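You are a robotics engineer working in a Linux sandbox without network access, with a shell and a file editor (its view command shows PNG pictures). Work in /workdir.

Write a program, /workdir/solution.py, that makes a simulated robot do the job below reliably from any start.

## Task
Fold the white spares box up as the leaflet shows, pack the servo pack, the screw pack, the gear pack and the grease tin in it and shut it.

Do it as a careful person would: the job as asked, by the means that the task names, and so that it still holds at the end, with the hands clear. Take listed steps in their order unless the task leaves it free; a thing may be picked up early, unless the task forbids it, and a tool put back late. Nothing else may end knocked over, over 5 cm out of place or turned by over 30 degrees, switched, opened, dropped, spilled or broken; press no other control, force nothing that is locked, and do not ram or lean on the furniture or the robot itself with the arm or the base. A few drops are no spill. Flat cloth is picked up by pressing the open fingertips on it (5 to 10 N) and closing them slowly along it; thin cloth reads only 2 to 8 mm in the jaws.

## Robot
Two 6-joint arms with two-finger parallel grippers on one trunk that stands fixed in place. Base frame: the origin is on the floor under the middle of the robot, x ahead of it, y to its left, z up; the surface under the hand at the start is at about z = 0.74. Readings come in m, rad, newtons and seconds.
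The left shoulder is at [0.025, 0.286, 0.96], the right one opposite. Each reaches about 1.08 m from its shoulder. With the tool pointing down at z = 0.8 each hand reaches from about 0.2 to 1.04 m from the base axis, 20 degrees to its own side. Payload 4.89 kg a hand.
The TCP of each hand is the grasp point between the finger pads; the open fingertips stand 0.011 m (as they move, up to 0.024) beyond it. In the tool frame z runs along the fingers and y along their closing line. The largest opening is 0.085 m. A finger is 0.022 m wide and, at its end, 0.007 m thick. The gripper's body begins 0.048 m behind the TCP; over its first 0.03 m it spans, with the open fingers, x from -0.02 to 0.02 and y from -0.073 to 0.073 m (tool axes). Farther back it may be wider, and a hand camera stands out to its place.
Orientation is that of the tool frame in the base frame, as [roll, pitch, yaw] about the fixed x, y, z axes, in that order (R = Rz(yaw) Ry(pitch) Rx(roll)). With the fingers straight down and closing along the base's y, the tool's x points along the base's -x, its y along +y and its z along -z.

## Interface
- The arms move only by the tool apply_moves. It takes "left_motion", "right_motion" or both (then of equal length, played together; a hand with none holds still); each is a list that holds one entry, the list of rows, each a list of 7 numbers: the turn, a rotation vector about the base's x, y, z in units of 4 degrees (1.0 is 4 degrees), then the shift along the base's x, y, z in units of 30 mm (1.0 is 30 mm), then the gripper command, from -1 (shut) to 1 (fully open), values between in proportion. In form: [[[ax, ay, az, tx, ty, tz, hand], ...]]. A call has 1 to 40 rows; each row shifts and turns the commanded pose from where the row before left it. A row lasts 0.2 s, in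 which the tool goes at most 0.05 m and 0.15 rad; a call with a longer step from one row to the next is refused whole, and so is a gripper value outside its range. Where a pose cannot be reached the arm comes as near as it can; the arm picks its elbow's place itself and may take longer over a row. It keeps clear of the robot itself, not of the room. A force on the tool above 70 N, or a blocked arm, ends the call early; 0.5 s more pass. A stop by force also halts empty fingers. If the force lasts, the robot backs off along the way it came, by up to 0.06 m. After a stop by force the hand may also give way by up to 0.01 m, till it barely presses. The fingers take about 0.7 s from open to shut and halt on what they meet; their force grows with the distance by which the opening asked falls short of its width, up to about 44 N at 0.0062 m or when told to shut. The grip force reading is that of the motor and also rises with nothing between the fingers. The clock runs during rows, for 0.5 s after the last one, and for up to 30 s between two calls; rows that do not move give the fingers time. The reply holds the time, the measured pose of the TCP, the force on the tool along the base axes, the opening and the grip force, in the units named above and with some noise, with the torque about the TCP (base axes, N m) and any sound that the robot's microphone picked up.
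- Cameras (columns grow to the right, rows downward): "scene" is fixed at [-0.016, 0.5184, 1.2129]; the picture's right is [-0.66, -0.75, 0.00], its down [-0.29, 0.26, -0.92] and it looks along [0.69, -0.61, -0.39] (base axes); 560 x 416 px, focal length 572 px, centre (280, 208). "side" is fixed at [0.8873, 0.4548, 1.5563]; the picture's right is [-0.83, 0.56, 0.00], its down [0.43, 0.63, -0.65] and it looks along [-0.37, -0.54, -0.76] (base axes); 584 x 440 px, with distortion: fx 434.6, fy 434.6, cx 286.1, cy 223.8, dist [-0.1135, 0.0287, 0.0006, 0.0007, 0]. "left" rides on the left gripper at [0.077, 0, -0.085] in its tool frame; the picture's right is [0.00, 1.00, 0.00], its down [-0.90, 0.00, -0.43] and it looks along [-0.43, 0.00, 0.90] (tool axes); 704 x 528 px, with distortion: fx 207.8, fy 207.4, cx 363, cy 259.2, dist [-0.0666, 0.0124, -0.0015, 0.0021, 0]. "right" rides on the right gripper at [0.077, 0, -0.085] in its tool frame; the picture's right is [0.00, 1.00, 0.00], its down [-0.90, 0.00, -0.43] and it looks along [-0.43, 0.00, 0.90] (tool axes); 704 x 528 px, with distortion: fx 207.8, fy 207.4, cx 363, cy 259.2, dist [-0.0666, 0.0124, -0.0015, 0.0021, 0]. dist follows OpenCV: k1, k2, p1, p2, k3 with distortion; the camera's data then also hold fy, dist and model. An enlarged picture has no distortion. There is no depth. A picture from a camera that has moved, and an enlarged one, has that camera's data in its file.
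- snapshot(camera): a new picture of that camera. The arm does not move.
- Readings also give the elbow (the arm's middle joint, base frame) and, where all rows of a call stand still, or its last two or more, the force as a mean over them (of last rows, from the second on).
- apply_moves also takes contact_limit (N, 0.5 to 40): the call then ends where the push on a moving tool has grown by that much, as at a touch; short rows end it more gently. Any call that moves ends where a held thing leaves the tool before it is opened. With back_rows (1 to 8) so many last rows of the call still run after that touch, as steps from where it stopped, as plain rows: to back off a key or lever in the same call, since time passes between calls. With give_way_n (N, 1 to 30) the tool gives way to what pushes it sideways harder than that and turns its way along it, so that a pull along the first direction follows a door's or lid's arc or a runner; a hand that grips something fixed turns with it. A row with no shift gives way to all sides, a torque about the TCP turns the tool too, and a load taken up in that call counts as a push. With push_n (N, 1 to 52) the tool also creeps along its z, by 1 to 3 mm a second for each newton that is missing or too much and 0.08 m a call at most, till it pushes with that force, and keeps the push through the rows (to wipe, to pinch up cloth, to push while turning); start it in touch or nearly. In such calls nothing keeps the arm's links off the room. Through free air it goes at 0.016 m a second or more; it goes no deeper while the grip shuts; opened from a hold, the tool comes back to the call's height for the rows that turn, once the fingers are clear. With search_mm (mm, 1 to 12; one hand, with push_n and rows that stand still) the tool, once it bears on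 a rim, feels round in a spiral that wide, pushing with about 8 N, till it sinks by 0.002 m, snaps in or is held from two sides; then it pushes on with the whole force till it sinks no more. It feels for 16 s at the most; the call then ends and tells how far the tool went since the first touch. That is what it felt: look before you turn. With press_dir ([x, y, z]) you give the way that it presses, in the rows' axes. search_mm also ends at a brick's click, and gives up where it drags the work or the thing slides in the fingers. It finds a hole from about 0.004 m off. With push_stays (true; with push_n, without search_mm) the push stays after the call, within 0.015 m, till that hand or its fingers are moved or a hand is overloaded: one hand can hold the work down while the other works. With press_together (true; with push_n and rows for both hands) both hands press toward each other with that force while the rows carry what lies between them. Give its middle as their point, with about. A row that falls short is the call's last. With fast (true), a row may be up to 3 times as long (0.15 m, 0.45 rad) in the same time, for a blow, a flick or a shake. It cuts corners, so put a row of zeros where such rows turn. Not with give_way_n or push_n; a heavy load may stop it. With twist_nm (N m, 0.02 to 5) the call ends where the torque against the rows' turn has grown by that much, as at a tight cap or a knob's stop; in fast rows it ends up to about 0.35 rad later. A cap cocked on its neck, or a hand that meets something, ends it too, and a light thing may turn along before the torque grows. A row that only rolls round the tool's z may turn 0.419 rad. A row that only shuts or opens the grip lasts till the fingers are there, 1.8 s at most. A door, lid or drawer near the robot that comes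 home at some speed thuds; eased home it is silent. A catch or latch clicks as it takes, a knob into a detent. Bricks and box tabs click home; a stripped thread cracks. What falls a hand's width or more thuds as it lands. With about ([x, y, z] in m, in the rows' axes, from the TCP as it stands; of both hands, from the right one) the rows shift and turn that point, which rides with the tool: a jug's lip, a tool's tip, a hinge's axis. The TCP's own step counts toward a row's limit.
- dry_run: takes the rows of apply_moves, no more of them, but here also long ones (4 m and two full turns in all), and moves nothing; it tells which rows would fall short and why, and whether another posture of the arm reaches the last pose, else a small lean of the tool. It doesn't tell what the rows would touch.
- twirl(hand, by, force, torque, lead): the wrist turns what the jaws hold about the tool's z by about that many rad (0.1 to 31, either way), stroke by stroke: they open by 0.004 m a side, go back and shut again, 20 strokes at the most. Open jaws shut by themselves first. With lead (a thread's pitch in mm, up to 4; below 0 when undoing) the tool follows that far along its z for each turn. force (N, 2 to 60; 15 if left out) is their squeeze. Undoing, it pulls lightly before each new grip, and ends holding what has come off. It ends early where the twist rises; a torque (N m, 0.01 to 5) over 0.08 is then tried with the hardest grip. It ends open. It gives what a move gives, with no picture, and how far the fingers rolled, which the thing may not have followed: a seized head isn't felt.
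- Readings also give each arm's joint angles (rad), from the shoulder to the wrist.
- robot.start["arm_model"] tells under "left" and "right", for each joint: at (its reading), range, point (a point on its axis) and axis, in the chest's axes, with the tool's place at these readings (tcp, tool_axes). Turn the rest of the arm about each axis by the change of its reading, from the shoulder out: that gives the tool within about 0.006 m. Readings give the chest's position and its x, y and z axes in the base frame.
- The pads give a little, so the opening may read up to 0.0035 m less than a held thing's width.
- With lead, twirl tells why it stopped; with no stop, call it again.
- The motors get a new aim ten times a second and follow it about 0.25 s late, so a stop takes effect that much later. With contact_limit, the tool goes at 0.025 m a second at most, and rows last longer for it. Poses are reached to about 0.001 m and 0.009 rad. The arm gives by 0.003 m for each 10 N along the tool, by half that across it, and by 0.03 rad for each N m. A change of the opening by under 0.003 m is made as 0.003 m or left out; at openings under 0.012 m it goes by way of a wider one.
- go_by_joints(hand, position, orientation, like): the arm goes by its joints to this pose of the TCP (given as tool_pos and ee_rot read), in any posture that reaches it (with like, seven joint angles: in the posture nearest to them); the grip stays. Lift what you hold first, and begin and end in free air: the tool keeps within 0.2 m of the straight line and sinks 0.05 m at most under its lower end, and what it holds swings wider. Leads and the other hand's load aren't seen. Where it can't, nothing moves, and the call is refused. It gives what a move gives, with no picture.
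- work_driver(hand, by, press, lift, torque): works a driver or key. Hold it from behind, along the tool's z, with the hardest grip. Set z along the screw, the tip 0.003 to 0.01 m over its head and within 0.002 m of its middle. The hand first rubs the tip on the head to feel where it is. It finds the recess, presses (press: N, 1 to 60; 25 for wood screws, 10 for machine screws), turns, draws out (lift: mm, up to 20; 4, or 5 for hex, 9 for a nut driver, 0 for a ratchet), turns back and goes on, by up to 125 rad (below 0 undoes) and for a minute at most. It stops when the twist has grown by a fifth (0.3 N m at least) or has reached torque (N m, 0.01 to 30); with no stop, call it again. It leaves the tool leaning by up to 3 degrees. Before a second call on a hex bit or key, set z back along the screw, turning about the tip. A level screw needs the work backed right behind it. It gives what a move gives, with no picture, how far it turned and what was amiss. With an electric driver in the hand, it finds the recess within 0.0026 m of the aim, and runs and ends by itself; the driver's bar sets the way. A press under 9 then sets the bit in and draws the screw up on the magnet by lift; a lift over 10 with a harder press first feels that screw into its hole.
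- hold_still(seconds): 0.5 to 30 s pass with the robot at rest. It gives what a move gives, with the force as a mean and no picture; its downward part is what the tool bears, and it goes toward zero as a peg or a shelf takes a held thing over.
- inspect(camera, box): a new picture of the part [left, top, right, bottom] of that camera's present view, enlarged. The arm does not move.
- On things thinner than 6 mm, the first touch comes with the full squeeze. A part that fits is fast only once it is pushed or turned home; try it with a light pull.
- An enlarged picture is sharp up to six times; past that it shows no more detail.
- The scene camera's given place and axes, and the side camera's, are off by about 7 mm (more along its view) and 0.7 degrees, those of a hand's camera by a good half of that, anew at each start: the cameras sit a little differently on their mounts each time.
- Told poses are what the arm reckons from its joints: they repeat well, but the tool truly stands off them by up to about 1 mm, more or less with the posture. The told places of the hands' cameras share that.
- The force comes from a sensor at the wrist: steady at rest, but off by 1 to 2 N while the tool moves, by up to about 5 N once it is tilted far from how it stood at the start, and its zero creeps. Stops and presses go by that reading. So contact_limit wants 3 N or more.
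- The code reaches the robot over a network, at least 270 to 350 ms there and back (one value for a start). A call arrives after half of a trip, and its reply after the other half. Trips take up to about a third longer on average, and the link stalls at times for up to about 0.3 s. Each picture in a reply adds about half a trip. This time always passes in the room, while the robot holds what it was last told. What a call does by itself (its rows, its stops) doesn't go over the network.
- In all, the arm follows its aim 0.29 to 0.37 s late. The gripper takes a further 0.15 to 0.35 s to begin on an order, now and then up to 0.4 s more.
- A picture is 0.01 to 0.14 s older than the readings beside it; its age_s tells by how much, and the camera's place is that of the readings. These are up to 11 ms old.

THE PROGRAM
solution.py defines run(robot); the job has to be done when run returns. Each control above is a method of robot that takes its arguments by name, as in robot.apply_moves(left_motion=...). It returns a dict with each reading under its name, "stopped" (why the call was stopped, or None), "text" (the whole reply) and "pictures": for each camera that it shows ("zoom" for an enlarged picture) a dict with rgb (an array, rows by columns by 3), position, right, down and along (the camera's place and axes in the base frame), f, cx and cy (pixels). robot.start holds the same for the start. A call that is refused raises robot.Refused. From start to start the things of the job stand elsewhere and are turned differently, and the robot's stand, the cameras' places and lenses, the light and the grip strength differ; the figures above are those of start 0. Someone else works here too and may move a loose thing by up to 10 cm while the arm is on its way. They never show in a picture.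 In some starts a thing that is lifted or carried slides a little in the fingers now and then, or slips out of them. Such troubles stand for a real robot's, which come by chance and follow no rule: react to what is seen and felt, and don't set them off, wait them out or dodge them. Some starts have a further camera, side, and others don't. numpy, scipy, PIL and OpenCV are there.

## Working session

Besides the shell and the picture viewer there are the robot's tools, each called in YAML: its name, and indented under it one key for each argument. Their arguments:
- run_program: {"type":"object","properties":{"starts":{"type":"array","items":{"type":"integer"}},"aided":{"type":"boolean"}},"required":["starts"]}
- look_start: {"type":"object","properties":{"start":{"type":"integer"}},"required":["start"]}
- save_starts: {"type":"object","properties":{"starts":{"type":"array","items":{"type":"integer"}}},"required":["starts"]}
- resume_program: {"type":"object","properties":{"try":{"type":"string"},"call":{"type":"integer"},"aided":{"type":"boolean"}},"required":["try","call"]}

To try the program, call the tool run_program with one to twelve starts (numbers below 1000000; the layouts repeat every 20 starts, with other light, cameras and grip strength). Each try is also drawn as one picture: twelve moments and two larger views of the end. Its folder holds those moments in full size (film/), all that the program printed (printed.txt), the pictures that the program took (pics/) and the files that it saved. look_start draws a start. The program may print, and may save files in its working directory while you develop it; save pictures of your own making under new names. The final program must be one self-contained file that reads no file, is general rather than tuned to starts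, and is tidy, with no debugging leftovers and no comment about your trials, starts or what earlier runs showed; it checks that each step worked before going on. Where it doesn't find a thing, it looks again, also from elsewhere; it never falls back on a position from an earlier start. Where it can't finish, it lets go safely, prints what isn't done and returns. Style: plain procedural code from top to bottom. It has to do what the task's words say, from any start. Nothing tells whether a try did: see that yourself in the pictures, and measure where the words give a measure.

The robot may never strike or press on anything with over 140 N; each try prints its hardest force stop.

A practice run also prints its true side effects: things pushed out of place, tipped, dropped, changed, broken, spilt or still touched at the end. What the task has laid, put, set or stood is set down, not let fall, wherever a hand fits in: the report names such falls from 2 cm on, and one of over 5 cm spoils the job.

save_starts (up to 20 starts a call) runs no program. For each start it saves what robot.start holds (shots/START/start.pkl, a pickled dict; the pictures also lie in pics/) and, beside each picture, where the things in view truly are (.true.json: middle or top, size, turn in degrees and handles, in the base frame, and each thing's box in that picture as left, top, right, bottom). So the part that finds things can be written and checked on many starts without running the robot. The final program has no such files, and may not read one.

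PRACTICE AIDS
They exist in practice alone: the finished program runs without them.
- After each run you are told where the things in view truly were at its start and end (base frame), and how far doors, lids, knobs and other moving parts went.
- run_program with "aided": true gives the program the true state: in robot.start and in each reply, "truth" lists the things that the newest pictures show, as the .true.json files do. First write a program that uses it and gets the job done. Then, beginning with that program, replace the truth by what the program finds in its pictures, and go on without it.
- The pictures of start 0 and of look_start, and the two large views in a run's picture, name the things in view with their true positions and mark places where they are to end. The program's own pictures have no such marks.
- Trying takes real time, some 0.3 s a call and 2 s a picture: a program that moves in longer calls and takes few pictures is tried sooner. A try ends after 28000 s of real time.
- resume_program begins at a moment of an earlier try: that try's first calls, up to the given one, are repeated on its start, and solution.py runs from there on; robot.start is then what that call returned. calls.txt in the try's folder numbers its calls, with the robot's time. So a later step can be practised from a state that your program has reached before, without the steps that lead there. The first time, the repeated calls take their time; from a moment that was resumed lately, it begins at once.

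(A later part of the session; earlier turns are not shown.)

run_program:
  starts: [100,101,102,103,104,105,106,107,108,109]

```text
start 100: the program ran to its end; ended at 828 s after 293 calls; force stops 0; side effects: none; picture: runs/062_start100/film.png
truly, at the start (base frame, m): white spares box middle [0.602, -0.045, 0.741], turned -77.0 degrees; servo pack middle [0.571, 0.236, 0.75], turned 169.0 degrees; white spares box inside top [0.603, -0.045, 0.743], turned -77.0 degrees; screw pack middle [0.513, -0.336, 0.748], turned -43.0 degrees; gear pack middle [0.662, 0.19, 0.748], turned -58.0 degrees; grease tin middle [0.788, -0.201, 0.748], turned -176.0 degrees; white spares box right front ear middle [0.542, -0.17, 0.741], turned to -0.0 degrees (shut 90.0, open 0.0); white spares box right side middle [0.627, -0.15, 0.741], turned to -0.0 degrees (shut 90.0, open 0.0); white spares box inner wall middle [0.461, -0.079, 0.741], turned to -0.0 degrees (shut 90.0, open 0.0); white spares box wall top middle [0.489, -0.072, 0.741], turned to -0.0 degrees (shut 90.0, open 0.0); white spares box front wall middle [0.517, -0.066, 0.741], turned to -0.0 degrees (shut 90.0, open 0.0); white spares box right back ear middle [0.711, -0.129, 0.741], turned to 0.0 degrees (shut 90.0, open 0.0); ring bearing middle [0.55, -0.485, 0.745], turned -90.0 degrees; white spares box left back ear middle [0.661, 0.079, 0.741], turned to 0.0 degrees (shut 90.0, open 0.0); white spares box left lid wing middle [0.747, 0.088, 0.741], turned to 0.0 degrees (shut 90.0, open 0.0); white spares box left front ear middle [0.492, 0.038, 0.741], turned to -0.0 degrees (shut 90.0, open 0.0)
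truly, at the end (base frame, m): white spares box middle [0.523, 0.053, 0.741], turned -88.0 degrees; servo pack middle [0.498, 0.085, 0.753], turned 92.0 degrees; white spares box inside top [0.525, 0.053, 0.743], turned -88.0 degrees; screw pack middle [0.545, 0.085, 0.751], turned -89.0 degrees; gear pack middle [0.501, 0.021, 0.751], turned -88.0 degrees; grease tin middle [0.547, 0.022, 0.751], turned -174.0 degrees; white spares box left back ear middle [0.58, 0.108, 0.767], turned to 89.4 degrees (shut 90.0, open 0.0); white spares box right back ear middle [0.583, 0.002, 0.767], turned to 89.4 degrees (shut 90.0, open 0.0); white spares box right lid wing middle [0.53, -0.024, 0.774], turned to 88.2 degrees (shut 90.0, open 0.0); white spares box left lid wing middle [0.525, 0.131, 0.774], turned to 88.2 degrees (shut 90.0, open 0.0); white spares box right side middle [0.526, -0.029, 0.767], turned to 89.2 degrees (shut 90.0, open 0.0); white spares box left side middle [0.521, 0.135, 0.767], turned to 89.2 degrees (shut 90.0, open 0.0); white spares box lid middle [0.53, 0.053, 0.793], turned to 92.4 degrees (shut 90.0, open 0.0); white spares box back wall middle [0.586, 0.055, 0.767], turned to 87.5 degrees (shut 90.0, open 0.0); white spares box right front ear middle [0.466, -0.001, 0.767], turned to 89.6 degrees (shut 90.0, open 0.0); white spares box left front ear middle [0.463, 0.104, 0.767], turned to 89.6 degrees (shut 90.0, open 0.0)
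truly, parts that move: white spares box right front ear turns from 90 (shut) to 0 (open) degrees: -0 at the start, -34.4 to 151.1 on the way, 89.6 at the end; white spares box right side turns from 90 (shut) to 0 (open) degrees: -0 at the start, -0 to 150 on the way, 89.2 at the end; white spares box inner wall turns from 90 (shut) to 0 (open) degrees: -0 at the start, -1 to 109.9 on the way, 90 at the end; white spares box wall top turns from 90 (shut) to 0 (open) degrees: -0 at the start, -0.4 to 89.4 on the way, 89.2 at the end; white spares box front wall turns from 90 (shut) to 0 (open) degrees: -0 at the start, -0 to 90.5 on the way, 89.4 at the end; white spares box right back ear turns from 90 (shut) to 0 (open) degrees: 0 at the start, -34.9 to 150.9 on the way, 89.4 at the end; white spares box left back ear turns from 90 (shut) to 0 (open) degrees: 0 at the start, -47.3 to 154.6 on the way, 89.4 at the end; white spares box left lid wing turns from 90 (shut) to 0 (open) degrees: 0 at the start, 0 to 123.9 on the way, 88.2 at the end
The box is folded, packed and shut.

start 101: the program ran to its end; ended at 939 s after 321 calls; force stops 0; side effects: none; picture: runs/062_start101/film.png
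truly, at the start (base frame, m): white spares box middle [0.705, 0.225, 0.741], turned 162.0 degrees; servo pack middle [0.541, 0.298, 0.75], turned -171.0 degrees; white spares box inside top [0.705, 0.223, 0.743], turned 162.0 degrees; screw pack middle [0.453, -0.213, 0.748], turned -62.0 degrees; gear pack middle [0.473, 0.199, 0.748], turned 27.0 degrees; grease tin middle [0.539, -0.136, 0.748], turned -41.0 degrees; white spares box lid flap middle [0.628, -0.009, 0.741], turned to 0.0 degrees (shut 90.0, open 0.0); white spares box right lid wing middle [0.561, 0.092, 0.741], turned to 0.0 degrees (shut 90.0, open 0.0); white spares box lid middle [0.652, 0.064, 0.741], turned to -0.0 degrees (shut 90.0, open 0.0); white spares box left lid wing middle [0.742, 0.031, 0.741], turned to 0.0 degrees (shut 90.0, open 0.0); white spares box right front ear middle [0.631, 0.342, 0.741], turned to -0.0 degrees (shut 90.0, open 0.0); white spares box back wall middle [0.678, 0.142, 0.741], turned to -0.0 degrees (shut 90.0, open 0.0); white spares box right back ear middle [0.577, 0.176, 0.741], turned to 0.0 degrees (shut 90.0, open 0.0); white spares box inner wall middle [0.751, 0.362, 0.741], turned to -0.0 degrees (shut 90.0, open 0.0); white spares box wall top middle [0.742, 0.335, 0.741], turned to -0.0 degrees (shut 90.0, open 0.0); white spares box right side middle [0.604, 0.259, 0.741], turned to -0.0 degrees (shut 90.0, open 0.0)
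truly, at the end (base frame, m): white spares box middle [0.522, 0.041, 0.741], turned -92.0 degrees; servo pack middle [0.501, 0.074, 0.753], turned 89.0 degrees; white spares box inside top [0.524, 0.041, 0.743], turned -92.0 degrees; screw pack middle [0.546, 0.071, 0.751], turned -92.0 degrees; gear pack middle [0.498, 0.009, 0.751], turned -92.0 degrees; grease tin middle [0.542, 0.008, 0.751], turned -44.0 degrees; white spares box right back ear middle [0.579, -0.014, 0.767], turned to 89.4 degrees (shut 90.0, open 0.0); white spares box left back ear middle [0.583, 0.092, 0.767], turned to 89.4 degrees (shut 90.0, open 0.0); white spares box left lid wing middle [0.529, 0.119, 0.774], turned to 88.6 degrees (shut 90.0, open 0.0); white spares box right lid wing middle [0.523, -0.036, 0.774], turned to 89.2 degrees (shut 90.0, open 0.0); white spares box left side middle [0.525, 0.123, 0.767], turned to 89.2 degrees (shut 90.0, open 0.0); white spares box right side middle [0.519, -0.04, 0.767], turned to 89.2 degrees (shut 90.0, open 0.0); white spares box lid middle [0.529, 0.041, 0.793], turned to 92.2 degrees (shut 90.0, open 0.0); white spares box back wall middle [0.585, 0.039, 0.767], turned to 87.5 degrees (shut 90.0, open 0.0); white spares box left front ear middle [0.466, 0.096, 0.767], turned to 89.6 degrees (shut 90.0, open 0.0); white spares box right front ear middle [0.462, -0.009, 0.767], turned to 89.6 degrees (shut 90.0, open 0.0)
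truly, parts that move: white spares box lid flap turns from 90 (shut) to 0 (open) degrees: 0 at the start, 0 to 108.5 on the way, 87.4 at the end; white spares box right lid wing turns from 90 (shut) to 0 (open) degrees: 0 at the start, 0 to 119.8 on the way, 89.2 at the end; white spares box lid turns from 90 (shut) to 0 (open) degrees: -0 at the start, -0.1 to 92.2 on the way, 92.2 at the end; white spares box left lid wing turns from 90 (shut) to 0 (open) degrees: 0 at the start, 0 to 119.6 on the way, 88.6 at the end; white spares box right front ear turns from 90 (shut) to 0 (open) degrees: -0 at the start, -44.4 to 153 on the way, 89.6 at the end; white spares box back wall turns from 90 (shut) to 0 (open) degrees: -0 at the start, -0.9 to 90.5 on the way, 87.5 at the end; white spares box right back ear turns from 90 (shut) to 0 (open) degrees: 0 at the start, -44.8 to 153.5 on the way, 89.4 at the end; white spares box inner wall turns from 90 (shut) to 0 (open) degrees: -0 at the start, -1.5 to 110 on the way, 89.6 at the end
The box is folded, packed and shut.

start 102: the program ran to its end; ended at 887 s after 313 calls; force stops 0; side effects: none; picture: runs/062_start102/film.png
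truly, at the start (base frame, m): white spares box middle [0.547, 0.1, 0.741], turned -55.0 degrees; servo pack middle [0.691, 0.345, 0.75], turned 39.0 degrees; white spares box inside top [0.549, 0.101, 0.743], turned -55.0 degrees; screw pack middle [0.48, -0.17, 0.748], turned 67.0 degrees; gear pack middle [0.419, 0.259, 0.748], turned -31.0 degrees; grease tin middle [0.656, -0.195, 0.748], turned 96.0 degrees; white spares box left lid wing middle [0.633, 0.277, 0.741], turned to 0.0 degrees (shut 90.0, open 0.0); white spares box left back ear middle [0.557, 0.237, 0.741], turned to 0.0 degrees (shut 90.0, open 0.0); white spares box left side middle [0.486, 0.187, 0.741], turned to -0.0 degrees (shut 90.0, open 0.0); white spares box lid middle [0.686, 0.197, 0.741], turned to -0.0 degrees (shut 90.0, open 0.0); white spares box back wall middle [0.619, 0.15, 0.741], turned to -0.0 degrees (shut 90.0, open 0.0); white spares box lid flap middle [0.749, 0.242, 0.741], turned to 0.0 degrees (shut 90.0, open 0.0); white spares box right front ear middle [0.538, -0.038, 0.741], turned to -0.0 degrees (shut 90.0, open 0.0); white spares box right side middle [0.609, 0.012, 0.741], turned to -0.0 degrees (shut 90.0, open 0.0); white spares box left front ear middle [0.414, 0.137, 0.741], turned to -0.0 degrees (shut 90.0, open 0.0); white spares box right back ear middle [0.68, 0.062, 0.741], turned to 0.0 degrees (shut 90.0, open 0.0)
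truly, at the end (base frame, m): white spares box middle [0.514, 0.047, 0.741], turned -90.0 degrees; servo pack middle [0.491, 0.078, 0.753], turned -89.0 degrees; white spares box inside top [0.515, 0.047, 0.743], turned -90.0 degrees; screw pack middle [0.537, 0.078, 0.751], turned 91.0 degrees; gear pack middle [0.491, 0.014, 0.751], turned -90.0 degrees; grease tin middle [0.535, 0.016, 0.751], turned 99.0 degrees; white spares box left back ear middle [0.572, 0.101, 0.767], turned to 89.4 degrees (shut 90.0, open 0.0); white spares box right back ear middle [0.573, -0.005, 0.767], turned to 89.4 degrees (shut 90.0, open 0.0); white spares box left lid wing middle [0.518, 0.125, 0.774], turned to 88.2 degrees (shut 90.0, open 0.0); white spares box right lid wing middle [0.519, -0.03, 0.774], turned to 88.1 degrees (shut 90.0, open 0.0); white spares box left side middle [0.513, 0.129, 0.767], turned to 89.3 degrees (shut 90.0, open 0.0); white spares box right side middle [0.514, -0.034, 0.767], turned to 89.3 degrees (shut 90.0, open 0.0); white spares box lid middle [0.521, 0.047, 0.793], turned to 92.3 degrees (shut 90.0, open 0.0); white spares box back wall middle [0.577, 0.048, 0.767], turned to 87.5 degrees (shut 90.0, open 0.0); white spares box left front ear middle [0.455, 0.1, 0.767], turned to 89.6 degrees (shut 90.0, open 0.0); white spares box right front ear middle [0.456, -0.005, 0.767], turned to 89.6 degrees (shut 90.0, open 0.0)
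truly, parts that move: white spares box left lid wing turns from 90 (shut) to 0 (open) degrees: 0 at the start, 0 to 119.6 on the way, 88.2 at the end; white spares box left back ear turns from 90 (shut) to 0 (open) degrees: 0 at the start, -45.6 to 150.4 on the way, 89.4 at the end; white spares box left side turns from 90 (shut) to 0 (open) degrees: -0 at the start, -0 to 152.6 on the way, 89.3 at the end; white spares box lid turns from 90 (shut) to 0 (open) degrees: -0 at the start, -0 to 92.3 on the way, 92.3 at the end; white spares box back wall turns from 90 (shut) to 0 (open) degrees: -0 at the start, -1.2 to 90.5 on the way, 87.5 at the end; white spares box lid flap turns from 90 (shut) to 0 (open) degrees: 0 at the start, 0 to 100.5 on the way, 87.3 at the end; white spares box right front ear turns from 90 (shut) to 0 (open) degrees: -0 at the start, -45.2 to 151.8 on the way, 89.6 at the end; white spares box right side turns from 90 (shut) to 0 (open) degrees: -0 at the start, -0 to 152.7 on the way, 89.3 at the end
The box is folded, packed and shut.

start 103: the program ran to its end; ended at 840 s after 300 calls; force stops 0; side effects: none; picture: runs/062_start103/film.png
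truly, at the start (base frame, m): white spares box middle [0.588, -0.056, 0.741], turned -117.0 degrees; servo pack middle [0.754, 0.147, 0.75], turned -164.0 degrees; white spares box inside top [0.589, -0.057, 0.743], turned -117.0 degrees; screw pack middle [0.535, -0.331, 0.748], turned 112.0 degrees; gear pack middle [0.563, 0.272, 0.748], turned 88.0 degrees; grease tin middle [0.564, -0.265, 0.748], turned 177.0 degrees; white spares box right back ear middle [0.617, -0.191, 0.741], turned to 0.0 degrees (shut 90.0, open 0.0); white spares box right lid wing middle [0.698, -0.219, 0.741], turned to 0.0 degrees (shut 90.0, open 0.0); white spares box right side middle [0.54, -0.152, 0.741], turned to -0.0 degrees (shut 90.0, open 0.0); white spares box lid middle [0.739, -0.133, 0.741], turned to -0.0 degrees (shut 90.0, open 0.0); white spares box back wall middle [0.666, -0.096, 0.741], turned to -0.0 degrees (shut 90.0, open 0.0); white spares box lid flap middle [0.808, -0.168, 0.741], turned to 0.0 degrees (shut 90.0, open 0.0); white spares box left front ear middle [0.558, 0.079, 0.741], turned to -0.0 degrees (shut 90.0, open 0.0); white spares box left side middle [0.636, 0.04, 0.741], turned to -0.0 degrees (shut 90.0, open 0.0); ring bearing middle [0.55, -0.485, 0.745], turned -90.0 degrees; white spares box right front ear middle [0.462, -0.112, 0.741], turned to -0.0 degrees (shut 90.0, open 0.0)
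truly, at the end (base frame, m): white spares box middle [0.528, 0.045, 0.741], turned -90.0 degrees; servo pack middle [0.505, 0.076, 0.753], turned -89.0 degrees; white spares box inside top [0.529, 0.045, 0.743], turned -90.0 degrees; screw pack middle [0.552, 0.074, 0.751], turned 89.0 degrees; gear pack middle [0.506, 0.011, 0.751], turned 89.0 degrees; grease tin middle [0.548, 0.01, 0.751], turned 176.0 degrees; white spares box right back ear middle [0.586, -0.009, 0.767], turned to 89.4 degrees (shut 90.0, open 0.0); white spares box left back ear middle [0.586, 0.098, 0.767], turned to 89.4 degrees (shut 90.0, open 0.0); white spares box right lid wing middle [0.531, -0.033, 0.775], turned to 88.0 degrees (shut 90.0, open 0.0); white spares box left lid wing middle [0.532, 0.122, 0.775], turned to 88.3 degrees (shut 90.0, open 0.0); white spares box right side middle [0.527, -0.037, 0.767], turned to 89.2 degrees (shut 90.0, open 0.0); white spares box left side middle [0.528, 0.127, 0.767], turned to 89.2 degrees (shut 90.0, open 0.0); white spares box lid middle [0.535, 0.045, 0.793], turned to 91.7 degrees (shut 90.0, open 0.0); white spares box back wall middle [0.59, 0.044, 0.767], turned to 87.4 degrees (shut 90.0, open 0.0); white spares box left front ear middle [0.47, 0.098, 0.767], turned to 89.6 degrees (shut 90.0, open 0.0); white spares box right front ear middle [0.469, -0.007, 0.767], turned to 89.6 degrees (shut 90.0, open 0.0)
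truly, parts that move: white spares box right back ear turns from 90 (shut) to 0 (open) degrees: 0 at the start, -47.5 to 153.6 on the way, 89.4 at the end; white spares box right lid wing turns from 90 (shut) to 0 (open) degrees: 0 at the start, 0 to 121.7 on the way, 88 at the end; white spares box right side turns from 90 (shut) to 0 (open) degrees: -0 at the start, -0 to 153.2 on the way, 89.2 at the end; white spares box lid turns from 90 (shut) to 0 (open) degrees: -0 at the start, -0 to 91.7 on the way, 91.7 at the end; white spares box back wall turns from 90 (shut) to 0 (open) degrees: -0 at the start, -0.8 to 90.5 on the way, 87.4 at the end; white spares box lid flap turns from 90 (shut) to 0 (open) degrees: 0 at the start, 0 to 101.4 on the way, 87.9 at the end; white spares box left front ear turns from 90 (shut) to 0 (open) degrees: -0 at the start, -28.3 to 150.8 on the way, 89.6 at the end; white spares box left side turns from 90 (shut) to 0 (open) degrees: -0 at the start, -0 to 148.6 on the way, 89.2 at the end
Trouble: the box has been moved.
The box is folded, packed and shut.

start 104: the program ran to its end; ended at 857 s after 303 calls; force stops 0; side effects: none; picture: runs/062_start104/film.png
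truly, at the start (base frame, m): white spares box middle [0.596, 0.051, 0.741], turned -87.0 degrees; servo pack middle [0.601, 0.328, 0.75], turned -13.0 degrees; white spares box inside top [0.598, 0.051, 0.743], turned -87.0 degrees; screw pack middle [0.611, -0.167, 0.748], turned -134.0 degrees; gear pack middle [0.594, 0.233, 0.748], turned -25.0 degrees; grease tin middle [0.792, -0.188, 0.748], turned -159.0 degrees; white spares box right side middle [0.601, -0.056, 0.741], turned to -0.0 degrees (shut 90.0, open 0.0); white spares box right front ear middle [0.514, -0.06, 0.741], turned to -0.0 degrees (shut 90.0, open 0.0); white spares box right back ear middle [0.688, -0.052, 0.741], turned to 0.0 degrees (shut 90.0, open 0.0); white spares box front wall middle [0.509, 0.047, 0.741], turned to -0.0 degrees (shut 90.0, open 0.0); white spares box right lid wing middle [0.773, -0.037, 0.741], turned to 0.0 degrees (shut 90.0, open 0.0); ring bearing middle [0.55, -0.385, 0.745], turned -90.0 degrees; white spares box wall top middle [0.48, 0.045, 0.741], turned to -0.0 degrees (shut 90.0, open 0.0); white spares box back wall middle [0.684, 0.055, 0.741], turned to -0.0 degrees (shut 90.0, open 0.0); white spares box inner wall middle [0.452, 0.044, 0.741], turned to -0.0 degrees (shut 90.0, open 0.0); white spares box left back ear middle [0.678, 0.161, 0.741], turned to 0.0 degrees (shut 90.0, open 0.0)
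truly, at the end (base frame, m): white spares box middle [0.522, 0.047, 0.741], turned -90.0 degrees; servo pack middle [0.501, 0.079, 0.753], turned -89.0 degrees; white spares box inside top [0.524, 0.047, 0.743], turned -90.0 degrees; screw pack middle [0.544, 0.075, 0.751], turned -90.0 degrees; gear pack middle [0.498, 0.013, 0.751], turned 90.0 degrees; grease tin middle [0.544, 0.013, 0.751], turned -160.0 degrees; white spares box right back ear middle [0.58, -0.007, 0.767], turned to 89.4 degrees (shut 90.0, open 0.0); white spares box left back ear middle [0.581, 0.1, 0.767], turned to 89.4 degrees (shut 90.0, open 0.0); white spares box right lid wing middle [0.526, -0.031, 0.774], turned to 88.2 degrees (shut 90.0, open 0.0); white spares box left lid wing middle [0.526, 0.124, 0.774], turned to 88.2 degrees (shut 90.0, open 0.0); white spares box right side middle [0.521, -0.035, 0.767], turned to 89.2 degrees (shut 90.0, open 0.0); white spares box left side middle [0.522, 0.129, 0.767], turned to 89.2 degrees (shut 90.0, open 0.0); white spares box lid middle [0.529, 0.047, 0.793], turned to 92.3 degrees (shut 90.0, open 0.0); white spares box back wall middle [0.585, 0.046, 0.767], turned to 87.5 degrees (shut 90.0, open 0.0); white spares box left front ear middle [0.464, 0.1, 0.767], turned to 89.6 degrees (shut 90.0, open 0.0); white spares box right front ear middle [0.463, -0.006, 0.767], turned to 89.6 degrees (shut 90.0, open 0.0)
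truly, parts that move: white spares box right side turns from 90 (shut) to 0 (open) degrees: -0 at the start, -0 to 152.5 on the way, 89.2 at the end; white spares box right front ear turns from 90 (shut) to 0 (open) degrees: -0 at the start, -44.7 to 153 on the way, 89.6 at the end; white spares box right back ear turns from 90 (shut) to 0 (open) degrees: 0 at the start, -45.1 to 153.6 on the way, 89.4 at the end; white spares box front wall turns from 90 (shut) to 0 (open) degrees: -0 at the start, -0.1 to 90.5 on the way, 89.4 at the end; white spares box right lid wing turns from 90 (shut) to 0 (open) degrees: 0 at the start, 0 to 117.6 on the way, 88.2 at the end; white spares box wall top turns from 90 (shut) to 0 (open) degrees: -0 at the start, -0.5 to 89.8 on the way, 89.6 at the end; white spares box back wall turns from 90 (shut) to 0 (open) degrees: -0 at the start, -1.1 to 90.5 on the way, 87.5 at the end; white spares box inner wall turns from 90 (shut) to 0 (open) degrees: -0 at the start, -0.9 to 110 on the way, 89.6 at the end
The box is folded, packed and shut.

start 105: the program ran to its end; ended at 878 s after 303 calls; force stops 0; side effects: none; picture: runs/062_start105/film.png
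truly, at the start (base frame, m): white spares box middle [0.66, 0.072, 0.741], turned -72.0 degrees; servo pack middle [0.683, 0.345, 0.75], turned 20.0 degrees; white spares box inside top [0.662, 0.072, 0.743], turned -72.0 degrees; screw pack middle [0.572, -0.14, 0.748], turned -67.0 degrees; gear pack middle [0.51, 0.227, 0.748], turned 13.0 degrees; grease tin middle [0.744, -0.197, 0.748], turned -71.0 degrees; white spares box right front ear middle [0.611, -0.058, 0.741], turned to -0.0 degrees (shut 90.0, open 0.0); white spares box right side middle [0.694, -0.03, 0.741], turned to -0.0 degrees (shut 90.0, open 0.0); ring bearing middle [0.6, -0.385, 0.745], turned -90.0 degrees; white spares box left back ear middle [0.709, 0.2, 0.741], turned to 0.0 degrees (shut 90.0, open 0.0); turntable middle [0.72, -0.415, 0.766], turned -90.0 degrees; white spares box left side middle [0.626, 0.173, 0.741], turned to -0.0 degrees (shut 90.0, open 0.0); white spares box right back ear middle [0.776, -0.003, 0.741], turned to 0.0 degrees (shut 90.0, open 0.0); white spares box left lid wing middle [0.793, 0.217, 0.741], turned to 0.0 degrees (shut 90.0, open 0.0); white spares box left front ear middle [0.543, 0.146, 0.741], turned to -0.0 degrees (shut 90.0, open 0.0); white spares box front wall middle [0.577, 0.044, 0.741], turned to -0.0 degrees (shut 90.0, open 0.0)
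truly, at the end (base frame, m): white spares box middle [0.542, 0.047, 0.741], turned -88.0 degrees; servo pack middle [0.517, 0.078, 0.753], turned -88.0 degrees; white spares box inside top [0.543, 0.047, 0.743], turned -88.0 degrees; screw pack middle [0.565, 0.078, 0.751], turned -88.0 degrees; gear pack middle [0.517, 0.014, 0.751], turned 92.0 degrees; grease tin middle [0.565, 0.014, 0.751], turned -70.0 degrees; white spares box left back ear middle [0.598, 0.102, 0.767], turned to 89.4 degrees (shut 90.0, open 0.0); white spares box right back ear middle [0.602, -0.004, 0.767], turned to 89.4 degrees (shut 90.0, open 0.0); white spares box right lid wing middle [0.549, -0.031, 0.774], turned to 87.9 degrees (shut 90.0, open 0.0); white spares box left lid wing middle [0.543, 0.125, 0.774], turned to 88.2 degrees (shut 90.0, open 0.0); white spares box right side middle [0.544, -0.035, 0.767], turned to 89.5 degrees (shut 90.0, open 0.0); white spares box left side middle [0.539, 0.129, 0.767], turned to 89.2 degrees (shut 90.0, open 0.0); white spares box lid middle [0.549, 0.047, 0.793], turned to 92.3 degrees (shut 90.0, open 0.0); white spares box back wall middle [0.604, 0.049, 0.767], turned to 87.5 degrees (shut 90.0, open 0.0); white spares box right front ear middle [0.485, -0.007, 0.767], turned to 89.6 degrees (shut 90.0, open 0.0); white spares box left front ear middle [0.481, 0.097, 0.767], turned to 89.6 degrees (shut 90.0, open 0.0)
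truly, parts that move: white spares box right front ear turns from 90 (shut) to 0 (open) degrees: -0 at the start, -37.2 to 151.1 on the way, 89.6 at the end; white spares box right side turns from 90 (shut) to 0 (open) degrees: -0 at the start, -0 to 150.6 on the way, 89.5 at the end; white spares box left back ear turns from 90 (shut) to 0 (open) degrees: 0 at the start, -42.4 to 152.4 on the way, 89.4 at the end; white spares box left side turns from 90 (shut) to 0 (open) degrees: -0 at the start, -0 to 151.8 on the way, 89.2 at the end; white spares box right back ear turns from 90 (shut) to 0 (open) degrees: 0 at the start, -37.6 to 153.3 on the way, 89.4 at the end; white spares box left lid wing turns from 90 (shut) to 0 (open) degrees: 0 at the start, 0 to 119.1 on the way, 88.2 at the end; white spares box left front ear turns from 90 (shut) to 0 (open) degrees: -0 at the start, -42 to 151.9 on the way, 89.6 at the end; white spares box front wall turns from 90 (shut) to 0 (open) degrees: -0 at the start, -0.1 to 90.5 on the way, 89.4 at the end
The box is folded, packed and shut.

start 106: the program ran to its end; ended at 822 s after 282 calls; force stops 0; side effects: none; picture: runs/062_start106/film.png
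truly, at the start (base frame, m): white spares box middle [0.518, 0.015, 0.741], turned -84.0 degrees; servo pack middle [0.478, 0.298, 0.75], turned -94.0 degrees; white spares box inside top [0.52, 0.015, 0.743], turned -84.0 degrees; screw pack middle [0.461, -0.191, 0.748], turned -69.0 degrees; gear pack middle [0.757, 0.278, 0.748], turned 91.0 degrees; grease tin middle [0.619, -0.185, 0.748], turned -33.0 degrees; white spares box left back ear middle [0.593, 0.131, 0.741], turned to 0.0 degrees (shut 90.0, open 0.0); white spares box right back ear middle [0.616, -0.082, 0.741], turned to 0.0 degrees (shut 90.0, open 0.0); white spares box left side middle [0.506, 0.122, 0.741], turned to -0.0 degrees (shut 90.0, open 0.0); white spares box right lid wing middle [0.7, -0.061, 0.741], turned to 0.0 degrees (shut 90.0, open 0.0); white spares box left lid wing middle [0.679, 0.129, 0.741], turned to 0.0 degrees (shut 90.0, open 0.0); white spares box right side middle [0.53, -0.091, 0.741], turned to -0.0 degrees (shut 90.0, open 0.0); white spares box left front ear middle [0.419, 0.112, 0.741], turned to -0.0 degrees (shut 90.0, open 0.0); white spares box back wall middle [0.605, 0.025, 0.741], turned to -0.0 degrees (shut 90.0, open 0.0); white spares box lid middle [0.686, 0.034, 0.741], turned to -0.0 degrees (shut 90.0, open 0.0); box leaflet middle [0.914, -0.01, 0.883], turned -91.0 degrees
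truly, at the end (base frame, m): white spares box middle [0.523, 0.05, 0.741], turned -89.0 degrees; servo pack middle [0.5, 0.082, 0.753], turned -88.0 degrees; white spares box inside top [0.524, 0.05, 0.743], turned -89.0 degrees; screw pack middle [0.545, 0.081, 0.751], turned -89.0 degrees; gear pack middle [0.502, 0.016, 0.751], turned 92.0 degrees; grease tin middle [0.545, 0.017, 0.751], turned -33.0 degrees; white spares box left back ear middle [0.58, 0.104, 0.767], turned to 89.4 degrees (shut 90.0, open 0.0); white spares box right back ear middle [0.582, -0.003, 0.767], turned to 89.4 degrees (shut 90.0, open 0.0); white spares box right lid wing middle [0.528, -0.028, 0.774], turned to 88.0 degrees (shut 90.0, open 0.0); white spares box left lid wing middle [0.525, 0.127, 0.774], turned to 88.2 degrees (shut 90.0, open 0.0); white spares box right side middle [0.524, -0.032, 0.767], turned to 89.4 degrees (shut 90.0, open 0.0); white spares box left side middle [0.521, 0.131, 0.767], turned to 89.2 degrees (shut 90.0, open 0.0); white spares box lid middle [0.53, 0.05, 0.793], turned to 92.2 degrees (shut 90.0, open 0.0); white spares box back wall middle [0.585, 0.051, 0.767], turned to 87.5 degrees (shut 90.0, open 0.0); white spares box right front ear middle [0.465, -0.004, 0.767], turned to 89.6 degrees (shut 90.0, open 0.0); white spares box left front ear middle [0.463, 0.101, 0.767], turned to 89.6 degrees (shut 90.0, open 0.0)
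truly, parts that move: white spares box left back ear turns from 90 (shut) to 0 (open) degrees: 0 at the start, -40.6 to 152.8 on the way, 89.4 at the end; white spares box right back ear turns from 90 (shut) to 0 (open) degrees: 0 at the start, -45.3 to 152 on the way, 89.4 at the end; white spares box left side turns from 90 (shut) to 0 (open) degrees: -0 at the start, -0 to 151.3 on the way, 89.2 at the end; white spares box right lid wing turns from 90 (shut) to 0 (open) degrees: 0 at the start, 0 to 118.5 on the way, 88 at the end; white spares box left lid wing turns from 90 (shut) to 0 (open) degrees: 0 at the start, 0 to 118.9 on the way, 88.2 at the end; white spares box right side turns from 90 (shut) to 0 (open) degrees: -0 at the start, -0 to 152.6 on the way, 89.4 at the end; white spares box left front ear turns from 90 (shut) to 0 (open) degrees: -0 at the start, -40.2 to 151.9 on the way, 89.6 at the end; white spares box back wall turns from 90 (shut) to 0 (open) degrees: -0 at the start, -0.7 to 90.5 on the way, 87.5 at the end
The box is folded, packed and shut.

start 107: the program ran to its end; ended at 852 s after 304 calls; force stops 0; side effects: none; picture: runs/062_start107/film.png
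truly, at the start (base frame, m): white spares box middle [0.566, -0.079, 0.741], turned -111.0 degrees; servo pack middle [0.617, 0.159, 0.75], turned 99.0 degrees; white spares box inside top [0.567, -0.08, 0.743], turned -111.0 degrees; screw pack middle [0.497, -0.27, 0.748], turned 113.0 degrees; gear pack middle [0.517, 0.126, 0.748], turned -24.0 degrees; grease tin middle [0.595, -0.279, 0.748], turned 96.0 degrees; white spares box left front ear middle [0.523, 0.052, 0.741], turned to -0.0 degrees (shut 90.0, open 0.0); white spares box left side middle [0.605, 0.02, 0.741], turned to -0.0 degrees (shut 90.0, open 0.0); turntable middle [0.62, -0.515, 0.766], turned -90.0 degrees; white spares box right lid wing middle [0.691, -0.231, 0.741], turned to 0.0 degrees (shut 90.0, open 0.0); white spares box wall top middle [0.457, -0.037, 0.741], turned to -0.0 degrees (shut 90.0, open 0.0); white spares box inner wall middle [0.431, -0.027, 0.741], turned to -0.0 degrees (shut 90.0, open 0.0); white spares box front wall middle [0.484, -0.048, 0.741], turned to -0.0 degrees (shut 90.0, open 0.0); white spares box left back ear middle [0.685, -0.012, 0.741], turned to 0.0 degrees (shut 90.0, open 0.0); white spares box right back ear middle [0.607, -0.211, 0.741], turned to 0.0 degrees (shut 90.0, open 0.0); ring bearing middle [0.5, -0.485, 0.745], turned -90.0 degrees
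truly, at the end (base frame, m): white spares box middle [0.522, 0.058, 0.741], turned -90.0 degrees; servo pack middle [0.499, 0.09, 0.753], turned 91.0 degrees; white spares box inside top [0.523, 0.058, 0.743], turned -90.0 degrees; screw pack middle [0.543, 0.09, 0.751], turned 90.0 degrees; gear pack middle [0.498, 0.025, 0.751], turned -91.0 degrees; grease tin middle [0.543, 0.029, 0.751], turned 97.0 degrees; white spares box left back ear middle [0.58, 0.111, 0.767], turned to 89.5 degrees (shut 90.0, open 0.0); white spares box right back ear middle [0.58, 0.005, 0.767], turned to 89.5 degrees (shut 90.0, open 0.0); white spares box right lid wing middle [0.526, -0.019, 0.774], turned to 88.3 degrees (shut 90.0, open 0.0); white spares box left lid wing middle [0.526, 0.136, 0.774], turned to 88.3 degrees (shut 90.0, open 0.0); white spares box left side middle [0.521, 0.14, 0.767], turned to 89.2 degrees (shut 90.0, open 0.0); white spares box right side middle [0.522, -0.024, 0.767], turned to 89.2 degrees (shut 90.0, open 0.0); white spares box lid middle [0.529, 0.058, 0.793], turned to 92.3 degrees (shut 90.0, open 0.0); white spares box back wall middle [0.584, 0.058, 0.767], turned to 87.5 degrees (shut 90.0, open 0.0); white spares box right front ear middle [0.463, 0.005, 0.767], turned to 89.6 degrees (shut 90.0, open 0.0); white spares box left front ear middle [0.463, 0.11, 0.767], turned to 89.6 degrees (shut 90.0, open 0.0)
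truly, parts that move: white spares box left front ear turns from 90 (shut) to 0 (open) degrees: -0 at the start, -49.8 to 153.4 on the way, 89.6 at the end; white spares box left side turns from 90 (shut) to 0 (open) degrees: -0 at the start, -0 to 153.9 on the way, 89.2 at the end; white spares box right lid wing turns from 90 (shut) to 0 (open) degrees: 0 at the start, 0 to 119.5 on the way, 88.3 at the end; white spares box wall top turns from 90 (shut) to 0 (open) degrees: -0 at the start, -0 to 88.4 on the way, 88.2 at the end; white spares box inner wall turns from 90 (shut) to 0 (open) degrees: -0 at the start, -0 to 108.9 on the way, 91 at the end; white spares box front wall turns from 90 (shut) to 0 (open) degrees: -0 at the start, -0.1 to 90.5 on the way, 89.4 at the end; white spares box left back ear turns from 90 (shut) to 0 (open) degrees: 0 at the start, -50.2 to 152.9 on the way, 89.5 at the end; white spares box right back ear turns from 90 (shut) to 0 (open) degrees: 0 at the start, -35.8 to 151 on the way, 89.5 at the end
The box is folded, packed and shut.

start 108: the program ran to its end; ended at 838 s after 294 calls; force stops 0; side effects: none; picture: runs/062_start108/film.png
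truly, at the start (base frame, m): white spares box middle [0.578, 0.034, 0.741], turned -57.0 degrees; servo pack middle [0.532, 0.259, 0.75], turned -170.0 degrees; white spares box inside top [0.579, 0.034, 0.743], turned -57.0 degrees; screw pack middle [0.502, -0.236, 0.748], turned -50.0 degrees; gear pack middle [0.701, 0.315, 0.748], turned 55.0 degrees; grease tin middle [0.418, -0.159, 0.748], turned -2.0 degrees; white spares box left back ear middle [0.592, 0.17, 0.741], turned to 0.0 degrees (shut 90.0, open 0.0); white spares box left lid wing middle [0.67, 0.207, 0.741], turned to 0.0 degrees (shut 90.0, open 0.0); white spares box left side middle [0.519, 0.124, 0.741], turned to -0.0 degrees (shut 90.0, open 0.0); white spares box right front ear middle [0.562, -0.104, 0.741], turned to -0.0 degrees (shut 90.0, open 0.0); white spares box back wall middle [0.651, 0.081, 0.741], turned to -0.0 degrees (shut 90.0, open 0.0); ring bearing middle [0.5, -0.385, 0.745], turned -90.0 degrees; turntable middle [0.62, -0.415, 0.766], turned -90.0 degrees; white spares box lid middle [0.72, 0.125, 0.741], turned to -0.0 degrees (shut 90.0, open 0.0); white spares box left front ear middle [0.446, 0.076, 0.741], turned to -0.0 degrees (shut 90.0, open 0.0); white spares box right side middle [0.636, -0.057, 0.741], turned to -0.0 degrees (shut 90.0, open 0.0)
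truly, at the end (base frame, m): white spares box middle [0.517, 0.047, 0.741], turned -88.0 degrees; servo pack middle [0.494, 0.078, 0.753], turned -88.0 degrees; white spares box inside top [0.519, 0.047, 0.743], turned -88.0 degrees; gear pack middle [0.496, 0.012, 0.751], turned 92.0 degrees; grease tin middle [0.54, 0.014, 0.751], turned 0.0 degrees; white spares box left back ear middle [0.574, 0.102, 0.767], turned to 89.4 degrees (shut 90.0, open 0.0); white spares box right back ear middle [0.577, -0.005, 0.767], turned to 89.4 degrees (shut 90.0, open 0.0); white spares box right lid wing middle [0.524, -0.031, 0.774], turned to 88.1 degrees (shut 90.0, open 0.0); white spares box left lid wing middle [0.519, 0.124, 0.774], turned to 88.2 degrees (shut 90.0, open 0.0); white spares box right side middle [0.52, -0.035, 0.767], turned to 89.3 degrees (shut 90.0, open 0.0); white spares box left side middle [0.515, 0.128, 0.767], turned to 89.2 degrees (shut 90.0, open 0.0); white spares box lid middle [0.524, 0.047, 0.793], turned to 92.2 degrees (shut 90.0, open 0.0); white spares box back wall middle [0.58, 0.048, 0.767], turned to 87.5 degrees (shut 90.0, open 0.0); white spares box right front ear middle [0.461, -0.008, 0.767], turned to 89.6 degrees (shut 90.0, open 0.0); white spares box left front ear middle [0.457, 0.097, 0.767], turned to 89.6 degrees (shut 90.0, open 0.0); white spares box wall top middle [0.459, 0.045, 0.793], turned to 89.2 degrees (shut 90.0, open 0.0)
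truly, parts that move: white spares box left back ear turns from 90 (shut) to 0 (open) degrees: 0 at the start, -39.2 to 154 on the way, 89.4 at the end; white spares box left lid wing turns from 90 (shut) to 0 (open) degrees: 0 at the start, 0 to 118.4 on the way, 88.2 at the end; white spares box left side turns from 90 (shut) to 0 (open) degrees: -0 at the start, -0 to 151 on the way, 89.2 at the end; white spares box right front ear turns from 90 (shut) to 0 (open) degrees: -0 at the start, -45.8 to 151.7 on the way, 89.6 at the end; white spares box back wall turns from 90 (shut) to 0 (open) degrees: -0 at the start, -0.7 to 90.5 on the way, 87.5 at the end; white spares box lid turns from 90 (shut) to 0 (open) degrees: -0 at the start, -0.1 to 92.2 on the way, 92.2 at the end; white spares box left front ear turns from 90 (shut) to 0 (open) degrees: -0 at the start, -38.8 to 151.9 on the way, 89.6 at the end; white spares box right side turns from 90 (shut) to 0 (open) degrees: -0 at the start, -0 to 152.8 on the way, 89.3 at the end
The box is folded, packed and shut.

start 109: the program ran to its end; ended at 854 s after 304 calls; force stops 0; side effects: none; picture: runs/062_start109/film.png
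truly, at the start (base frame, m): white spares box middle [0.561, -0.042, 0.741], turned -76.0 degrees; servo pack middle [0.404, 0.194, 0.75], turned 105.0 degrees; white spares box inside top [0.562, -0.042, 0.743], turned -76.0 degrees; screw pack middle [0.419, -0.263, 0.748], turned -115.0 degrees; gear pack middle [0.562, 0.16, 0.748], turned -43.0 degrees; grease tin middle [0.413, -0.344, 0.748], turned 119.0 degrees; white spares box left side middle [0.535, 0.062, 0.741], turned to -0.0 degrees (shut 90.0, open 0.0); white spares box left back ear middle [0.619, 0.082, 0.741], turned to 0.0 degrees (shut 90.0, open 0.0); white spares box left front ear middle [0.45, 0.04, 0.741], turned to -0.0 degrees (shut 90.0, open 0.0); white spares box left lid wing middle [0.705, 0.092, 0.741], turned to 0.0 degrees (shut 90.0, open 0.0); white spares box back wall middle [0.645, -0.021, 0.741], turned to -0.0 degrees (shut 90.0, open 0.0); white spares box front wall middle [0.476, -0.064, 0.741], turned to -0.0 degrees (shut 90.0, open 0.0); white spares box wall top middle [0.448, -0.07, 0.741], turned to -0.0 degrees (shut 90.0, open 0.0); white spares box lid middle [0.725, -0.002, 0.741], turned to -0.0 degrees (shut 90.0, open 0.0); white spares box inner wall middle [0.42, -0.077, 0.741], turned to -0.0 degrees (shut 90.0, open 0.0); white spares box right back ear middle [0.671, -0.125, 0.741], turned to 0.0 degrees (shut 90.0, open 0.0)
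truly, at the end (base frame, m): white spares box middle [0.523, 0.043, 0.741], turned -89.0 degrees; servo pack middle [0.499, 0.075, 0.753], turned 92.0 degrees; white spares box inside top [0.524, 0.043, 0.743], turned -89.0 degrees; screw pack middle [0.547, 0.073, 0.751], turned -90.0 degrees; gear pack middle [0.5, 0.011, 0.751], turned 91.0 degrees; grease tin middle [0.544, 0.011, 0.751], turned 122.0 degrees; white spares box left back ear middle [0.581, 0.097, 0.767], turned to 89.4 degrees (shut 90.0, open 0.0); white spares box right back ear middle [0.582, -0.009, 0.767], turned to 89.4 degrees (shut 90.0, open 0.0); white spares box right lid wing middle [0.528, -0.034, 0.774], turned to 88.0 degrees (shut 90.0, open 0.0); white spares box left lid wing middle [0.526, 0.121, 0.774], turned to 88.2 degrees (shut 90.0, open 0.0); white spares box right side middle [0.523, -0.039, 0.767], turned to 89.4 degrees (shut 90.0, open 0.0); white spares box left side middle [0.522, 0.125, 0.767], turned to 89.3 degrees (shut 90.0, open 0.0); white spares box lid middle [0.53, 0.043, 0.793], turned to 92.4 degrees (shut 90.0, open 0.0); white spares box back wall middle [0.585, 0.044, 0.767], turned to 87.5 degrees (shut 90.0, open 0.0); white spares box right front ear middle [0.465, -0.01, 0.767], turned to 89.6 degrees (shut 90.0, open 0.0); white spares box left front ear middle [0.464, 0.095, 0.767], turned to 89.6 degrees (shut 90.0, open 0.0)
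truly, parts that move: white spares box left side turns from 90 (shut) to 0 (open) degrees: -0 at the start, -0 to 151.7 on the way, 89.3 at the end; white spares box left back ear turns from 90 (shut) to 0 (open) degrees: 0 at the start, -42.1 to 151.6 on the way, 89.4 at the end; white spares box left front ear turns from 90 (shut) to 0 (open) degrees: -0 at the start, -41.7 to 152.3 on the way, 89.6 at the end; white spares box left lid wing turns from 90 (shut) to 0 (open) degrees: 0 at the start, 0 to 117.8 on the way, 88.2 at the end; white spares box back wall turns from 90 (shut) to 0 (open) degrees: -0 at the start, -1.1 to 90.5 on the way, 87.5 at the end; white spares box front wall turns from 90 (shut) to 0 (open) degrees: -0 at the start, -0 to 90.5 on the way, 89.4 at the end; white spares box wall top turns from 90 (shut) to 0 (open) degrees: -0 at the start, -0 to 89.3 on the way, 89 at the end; white spares box lid turns from 90 (shut) to 0 (open) degrees: -0 at the start, -0.1 to 92.4 on the way, 92.4 at the end
The box is folded, packed and shut.
```

View /workdir/runs/062_start108/film.png

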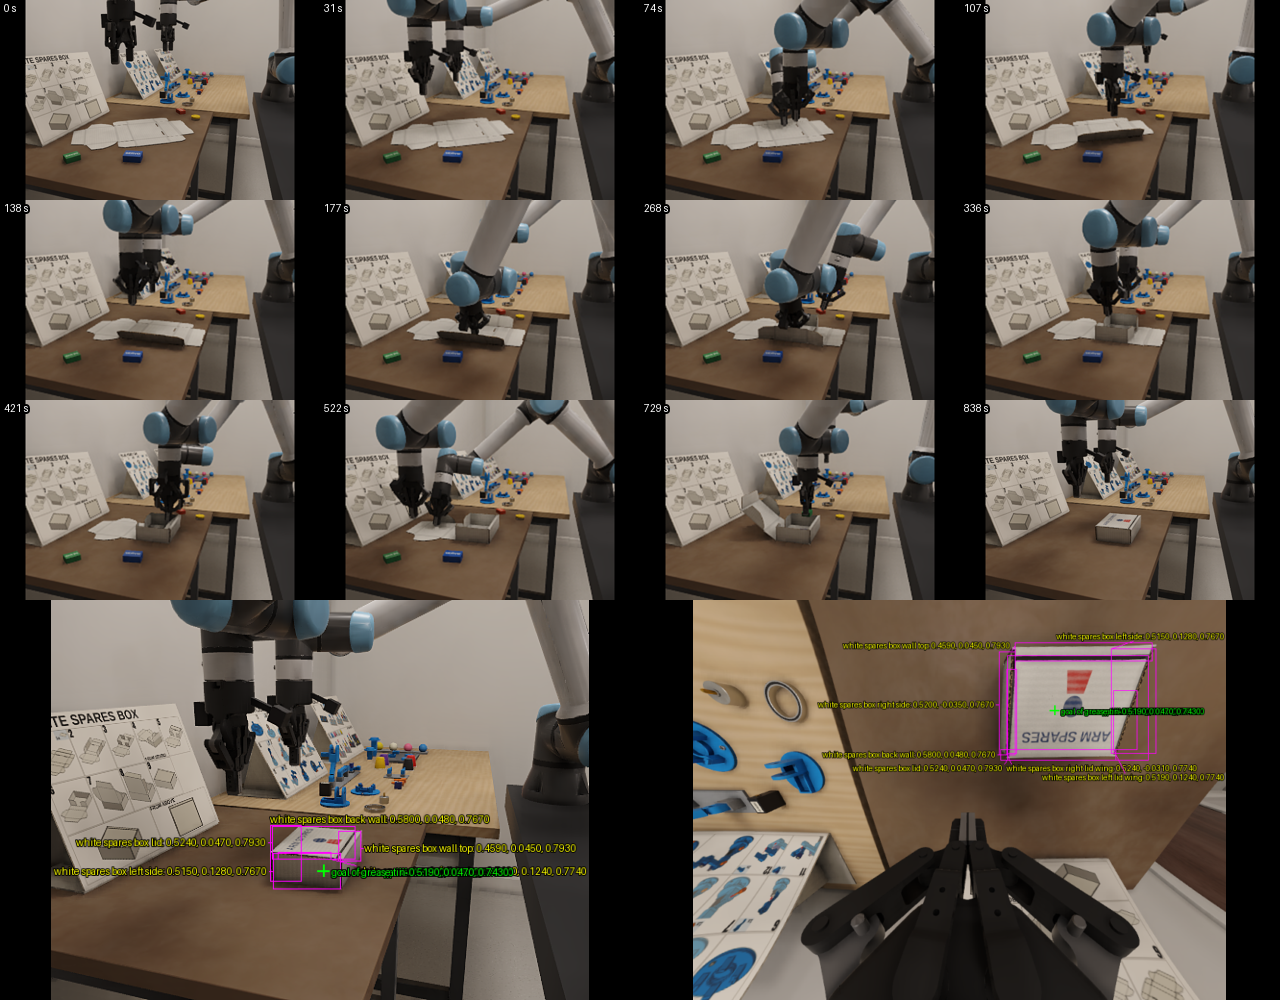

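```bash
cd /workdir && ls runs/062_start108 runs/062_start108/film; ls runs/062_start108/pics | tail -30; tail -30 runs/062_start108/calls.txt | cut -c1-150
```

```text
runs/062_start108:
calls.txt
film
film.png
pics
printed.txt
solution.py

runs/062_start108/film:
00_0s.png
01_31s.png
02_74s.png
03_107s.png
04_138s.png
05_177s.png
06_268s.png
07_336s.png
08_421s.png
09_522s.png
10_729s.png
11_838s.png
285_right.json
285_right.png
287_left.json
287_left.png
288_right.json
288_right.png
291_left.json
291_left.png
299_left.json
299_left.png
301_left.json
301_left.png
302_right.json
302_right.png
305_right.json
305_right.png
312_right.json
312_right.png
314_left.json
314_left.png
316_right.json
316_right.png
318_right.json
318_right.png
324_left.json
324_left.png
340_left.json
340_left.png
341_right.json
341_right.png
265 760.6 s apply_moves
266 763.1 s apply_moves
267 763.5 s snapshot
268 766.9 s apply_moves
269 767.2 s snapshot
270 767.6 s snapshot
271 772.5 s apply_moves
272 772.8 s snapshot
273 774.9 s apply_moves
274 776.4 s apply_moves
275 785.4 s apply_moves
276 787.5 s apply_moves
277 790.1 s apply_moves
278 790.4 s snapshot
279 794.4 s apply_moves
280 797.8 s apply_moves
281 801.1 s apply_moves
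282 804.7 s apply_moves
283 806.1 s apply_moves
284 809.5 s apply_moves
285 811.6 s apply_moves
286 817.4 s apply_moves
287 819.6 s apply_moves
288 822.2 s apply_moves
289 826.7 s apply_moves
290 828.5 s apply_moves
291 832.6 s apply_moves
292 836.6 s apply_moves
293 836.9 s snapshot
294 837.4 s snapshot
```

```bash
cd /workdir && python3 - <<'E'
from PIL import Image
d='runs/062_start108/pics/'
ims=[Image.open(d+n) for n in ('314_left.png','316_right.png','340_left.png','341_right.png')]
W,H=ims[0].size
m=Image.new('RGB',(2*W,2*H))
for i,im in enumerate(ims): m.paste(im,((i%2)*W,(i//2)*H))
m.save('m.png')
E
```

```text
(no output)
```

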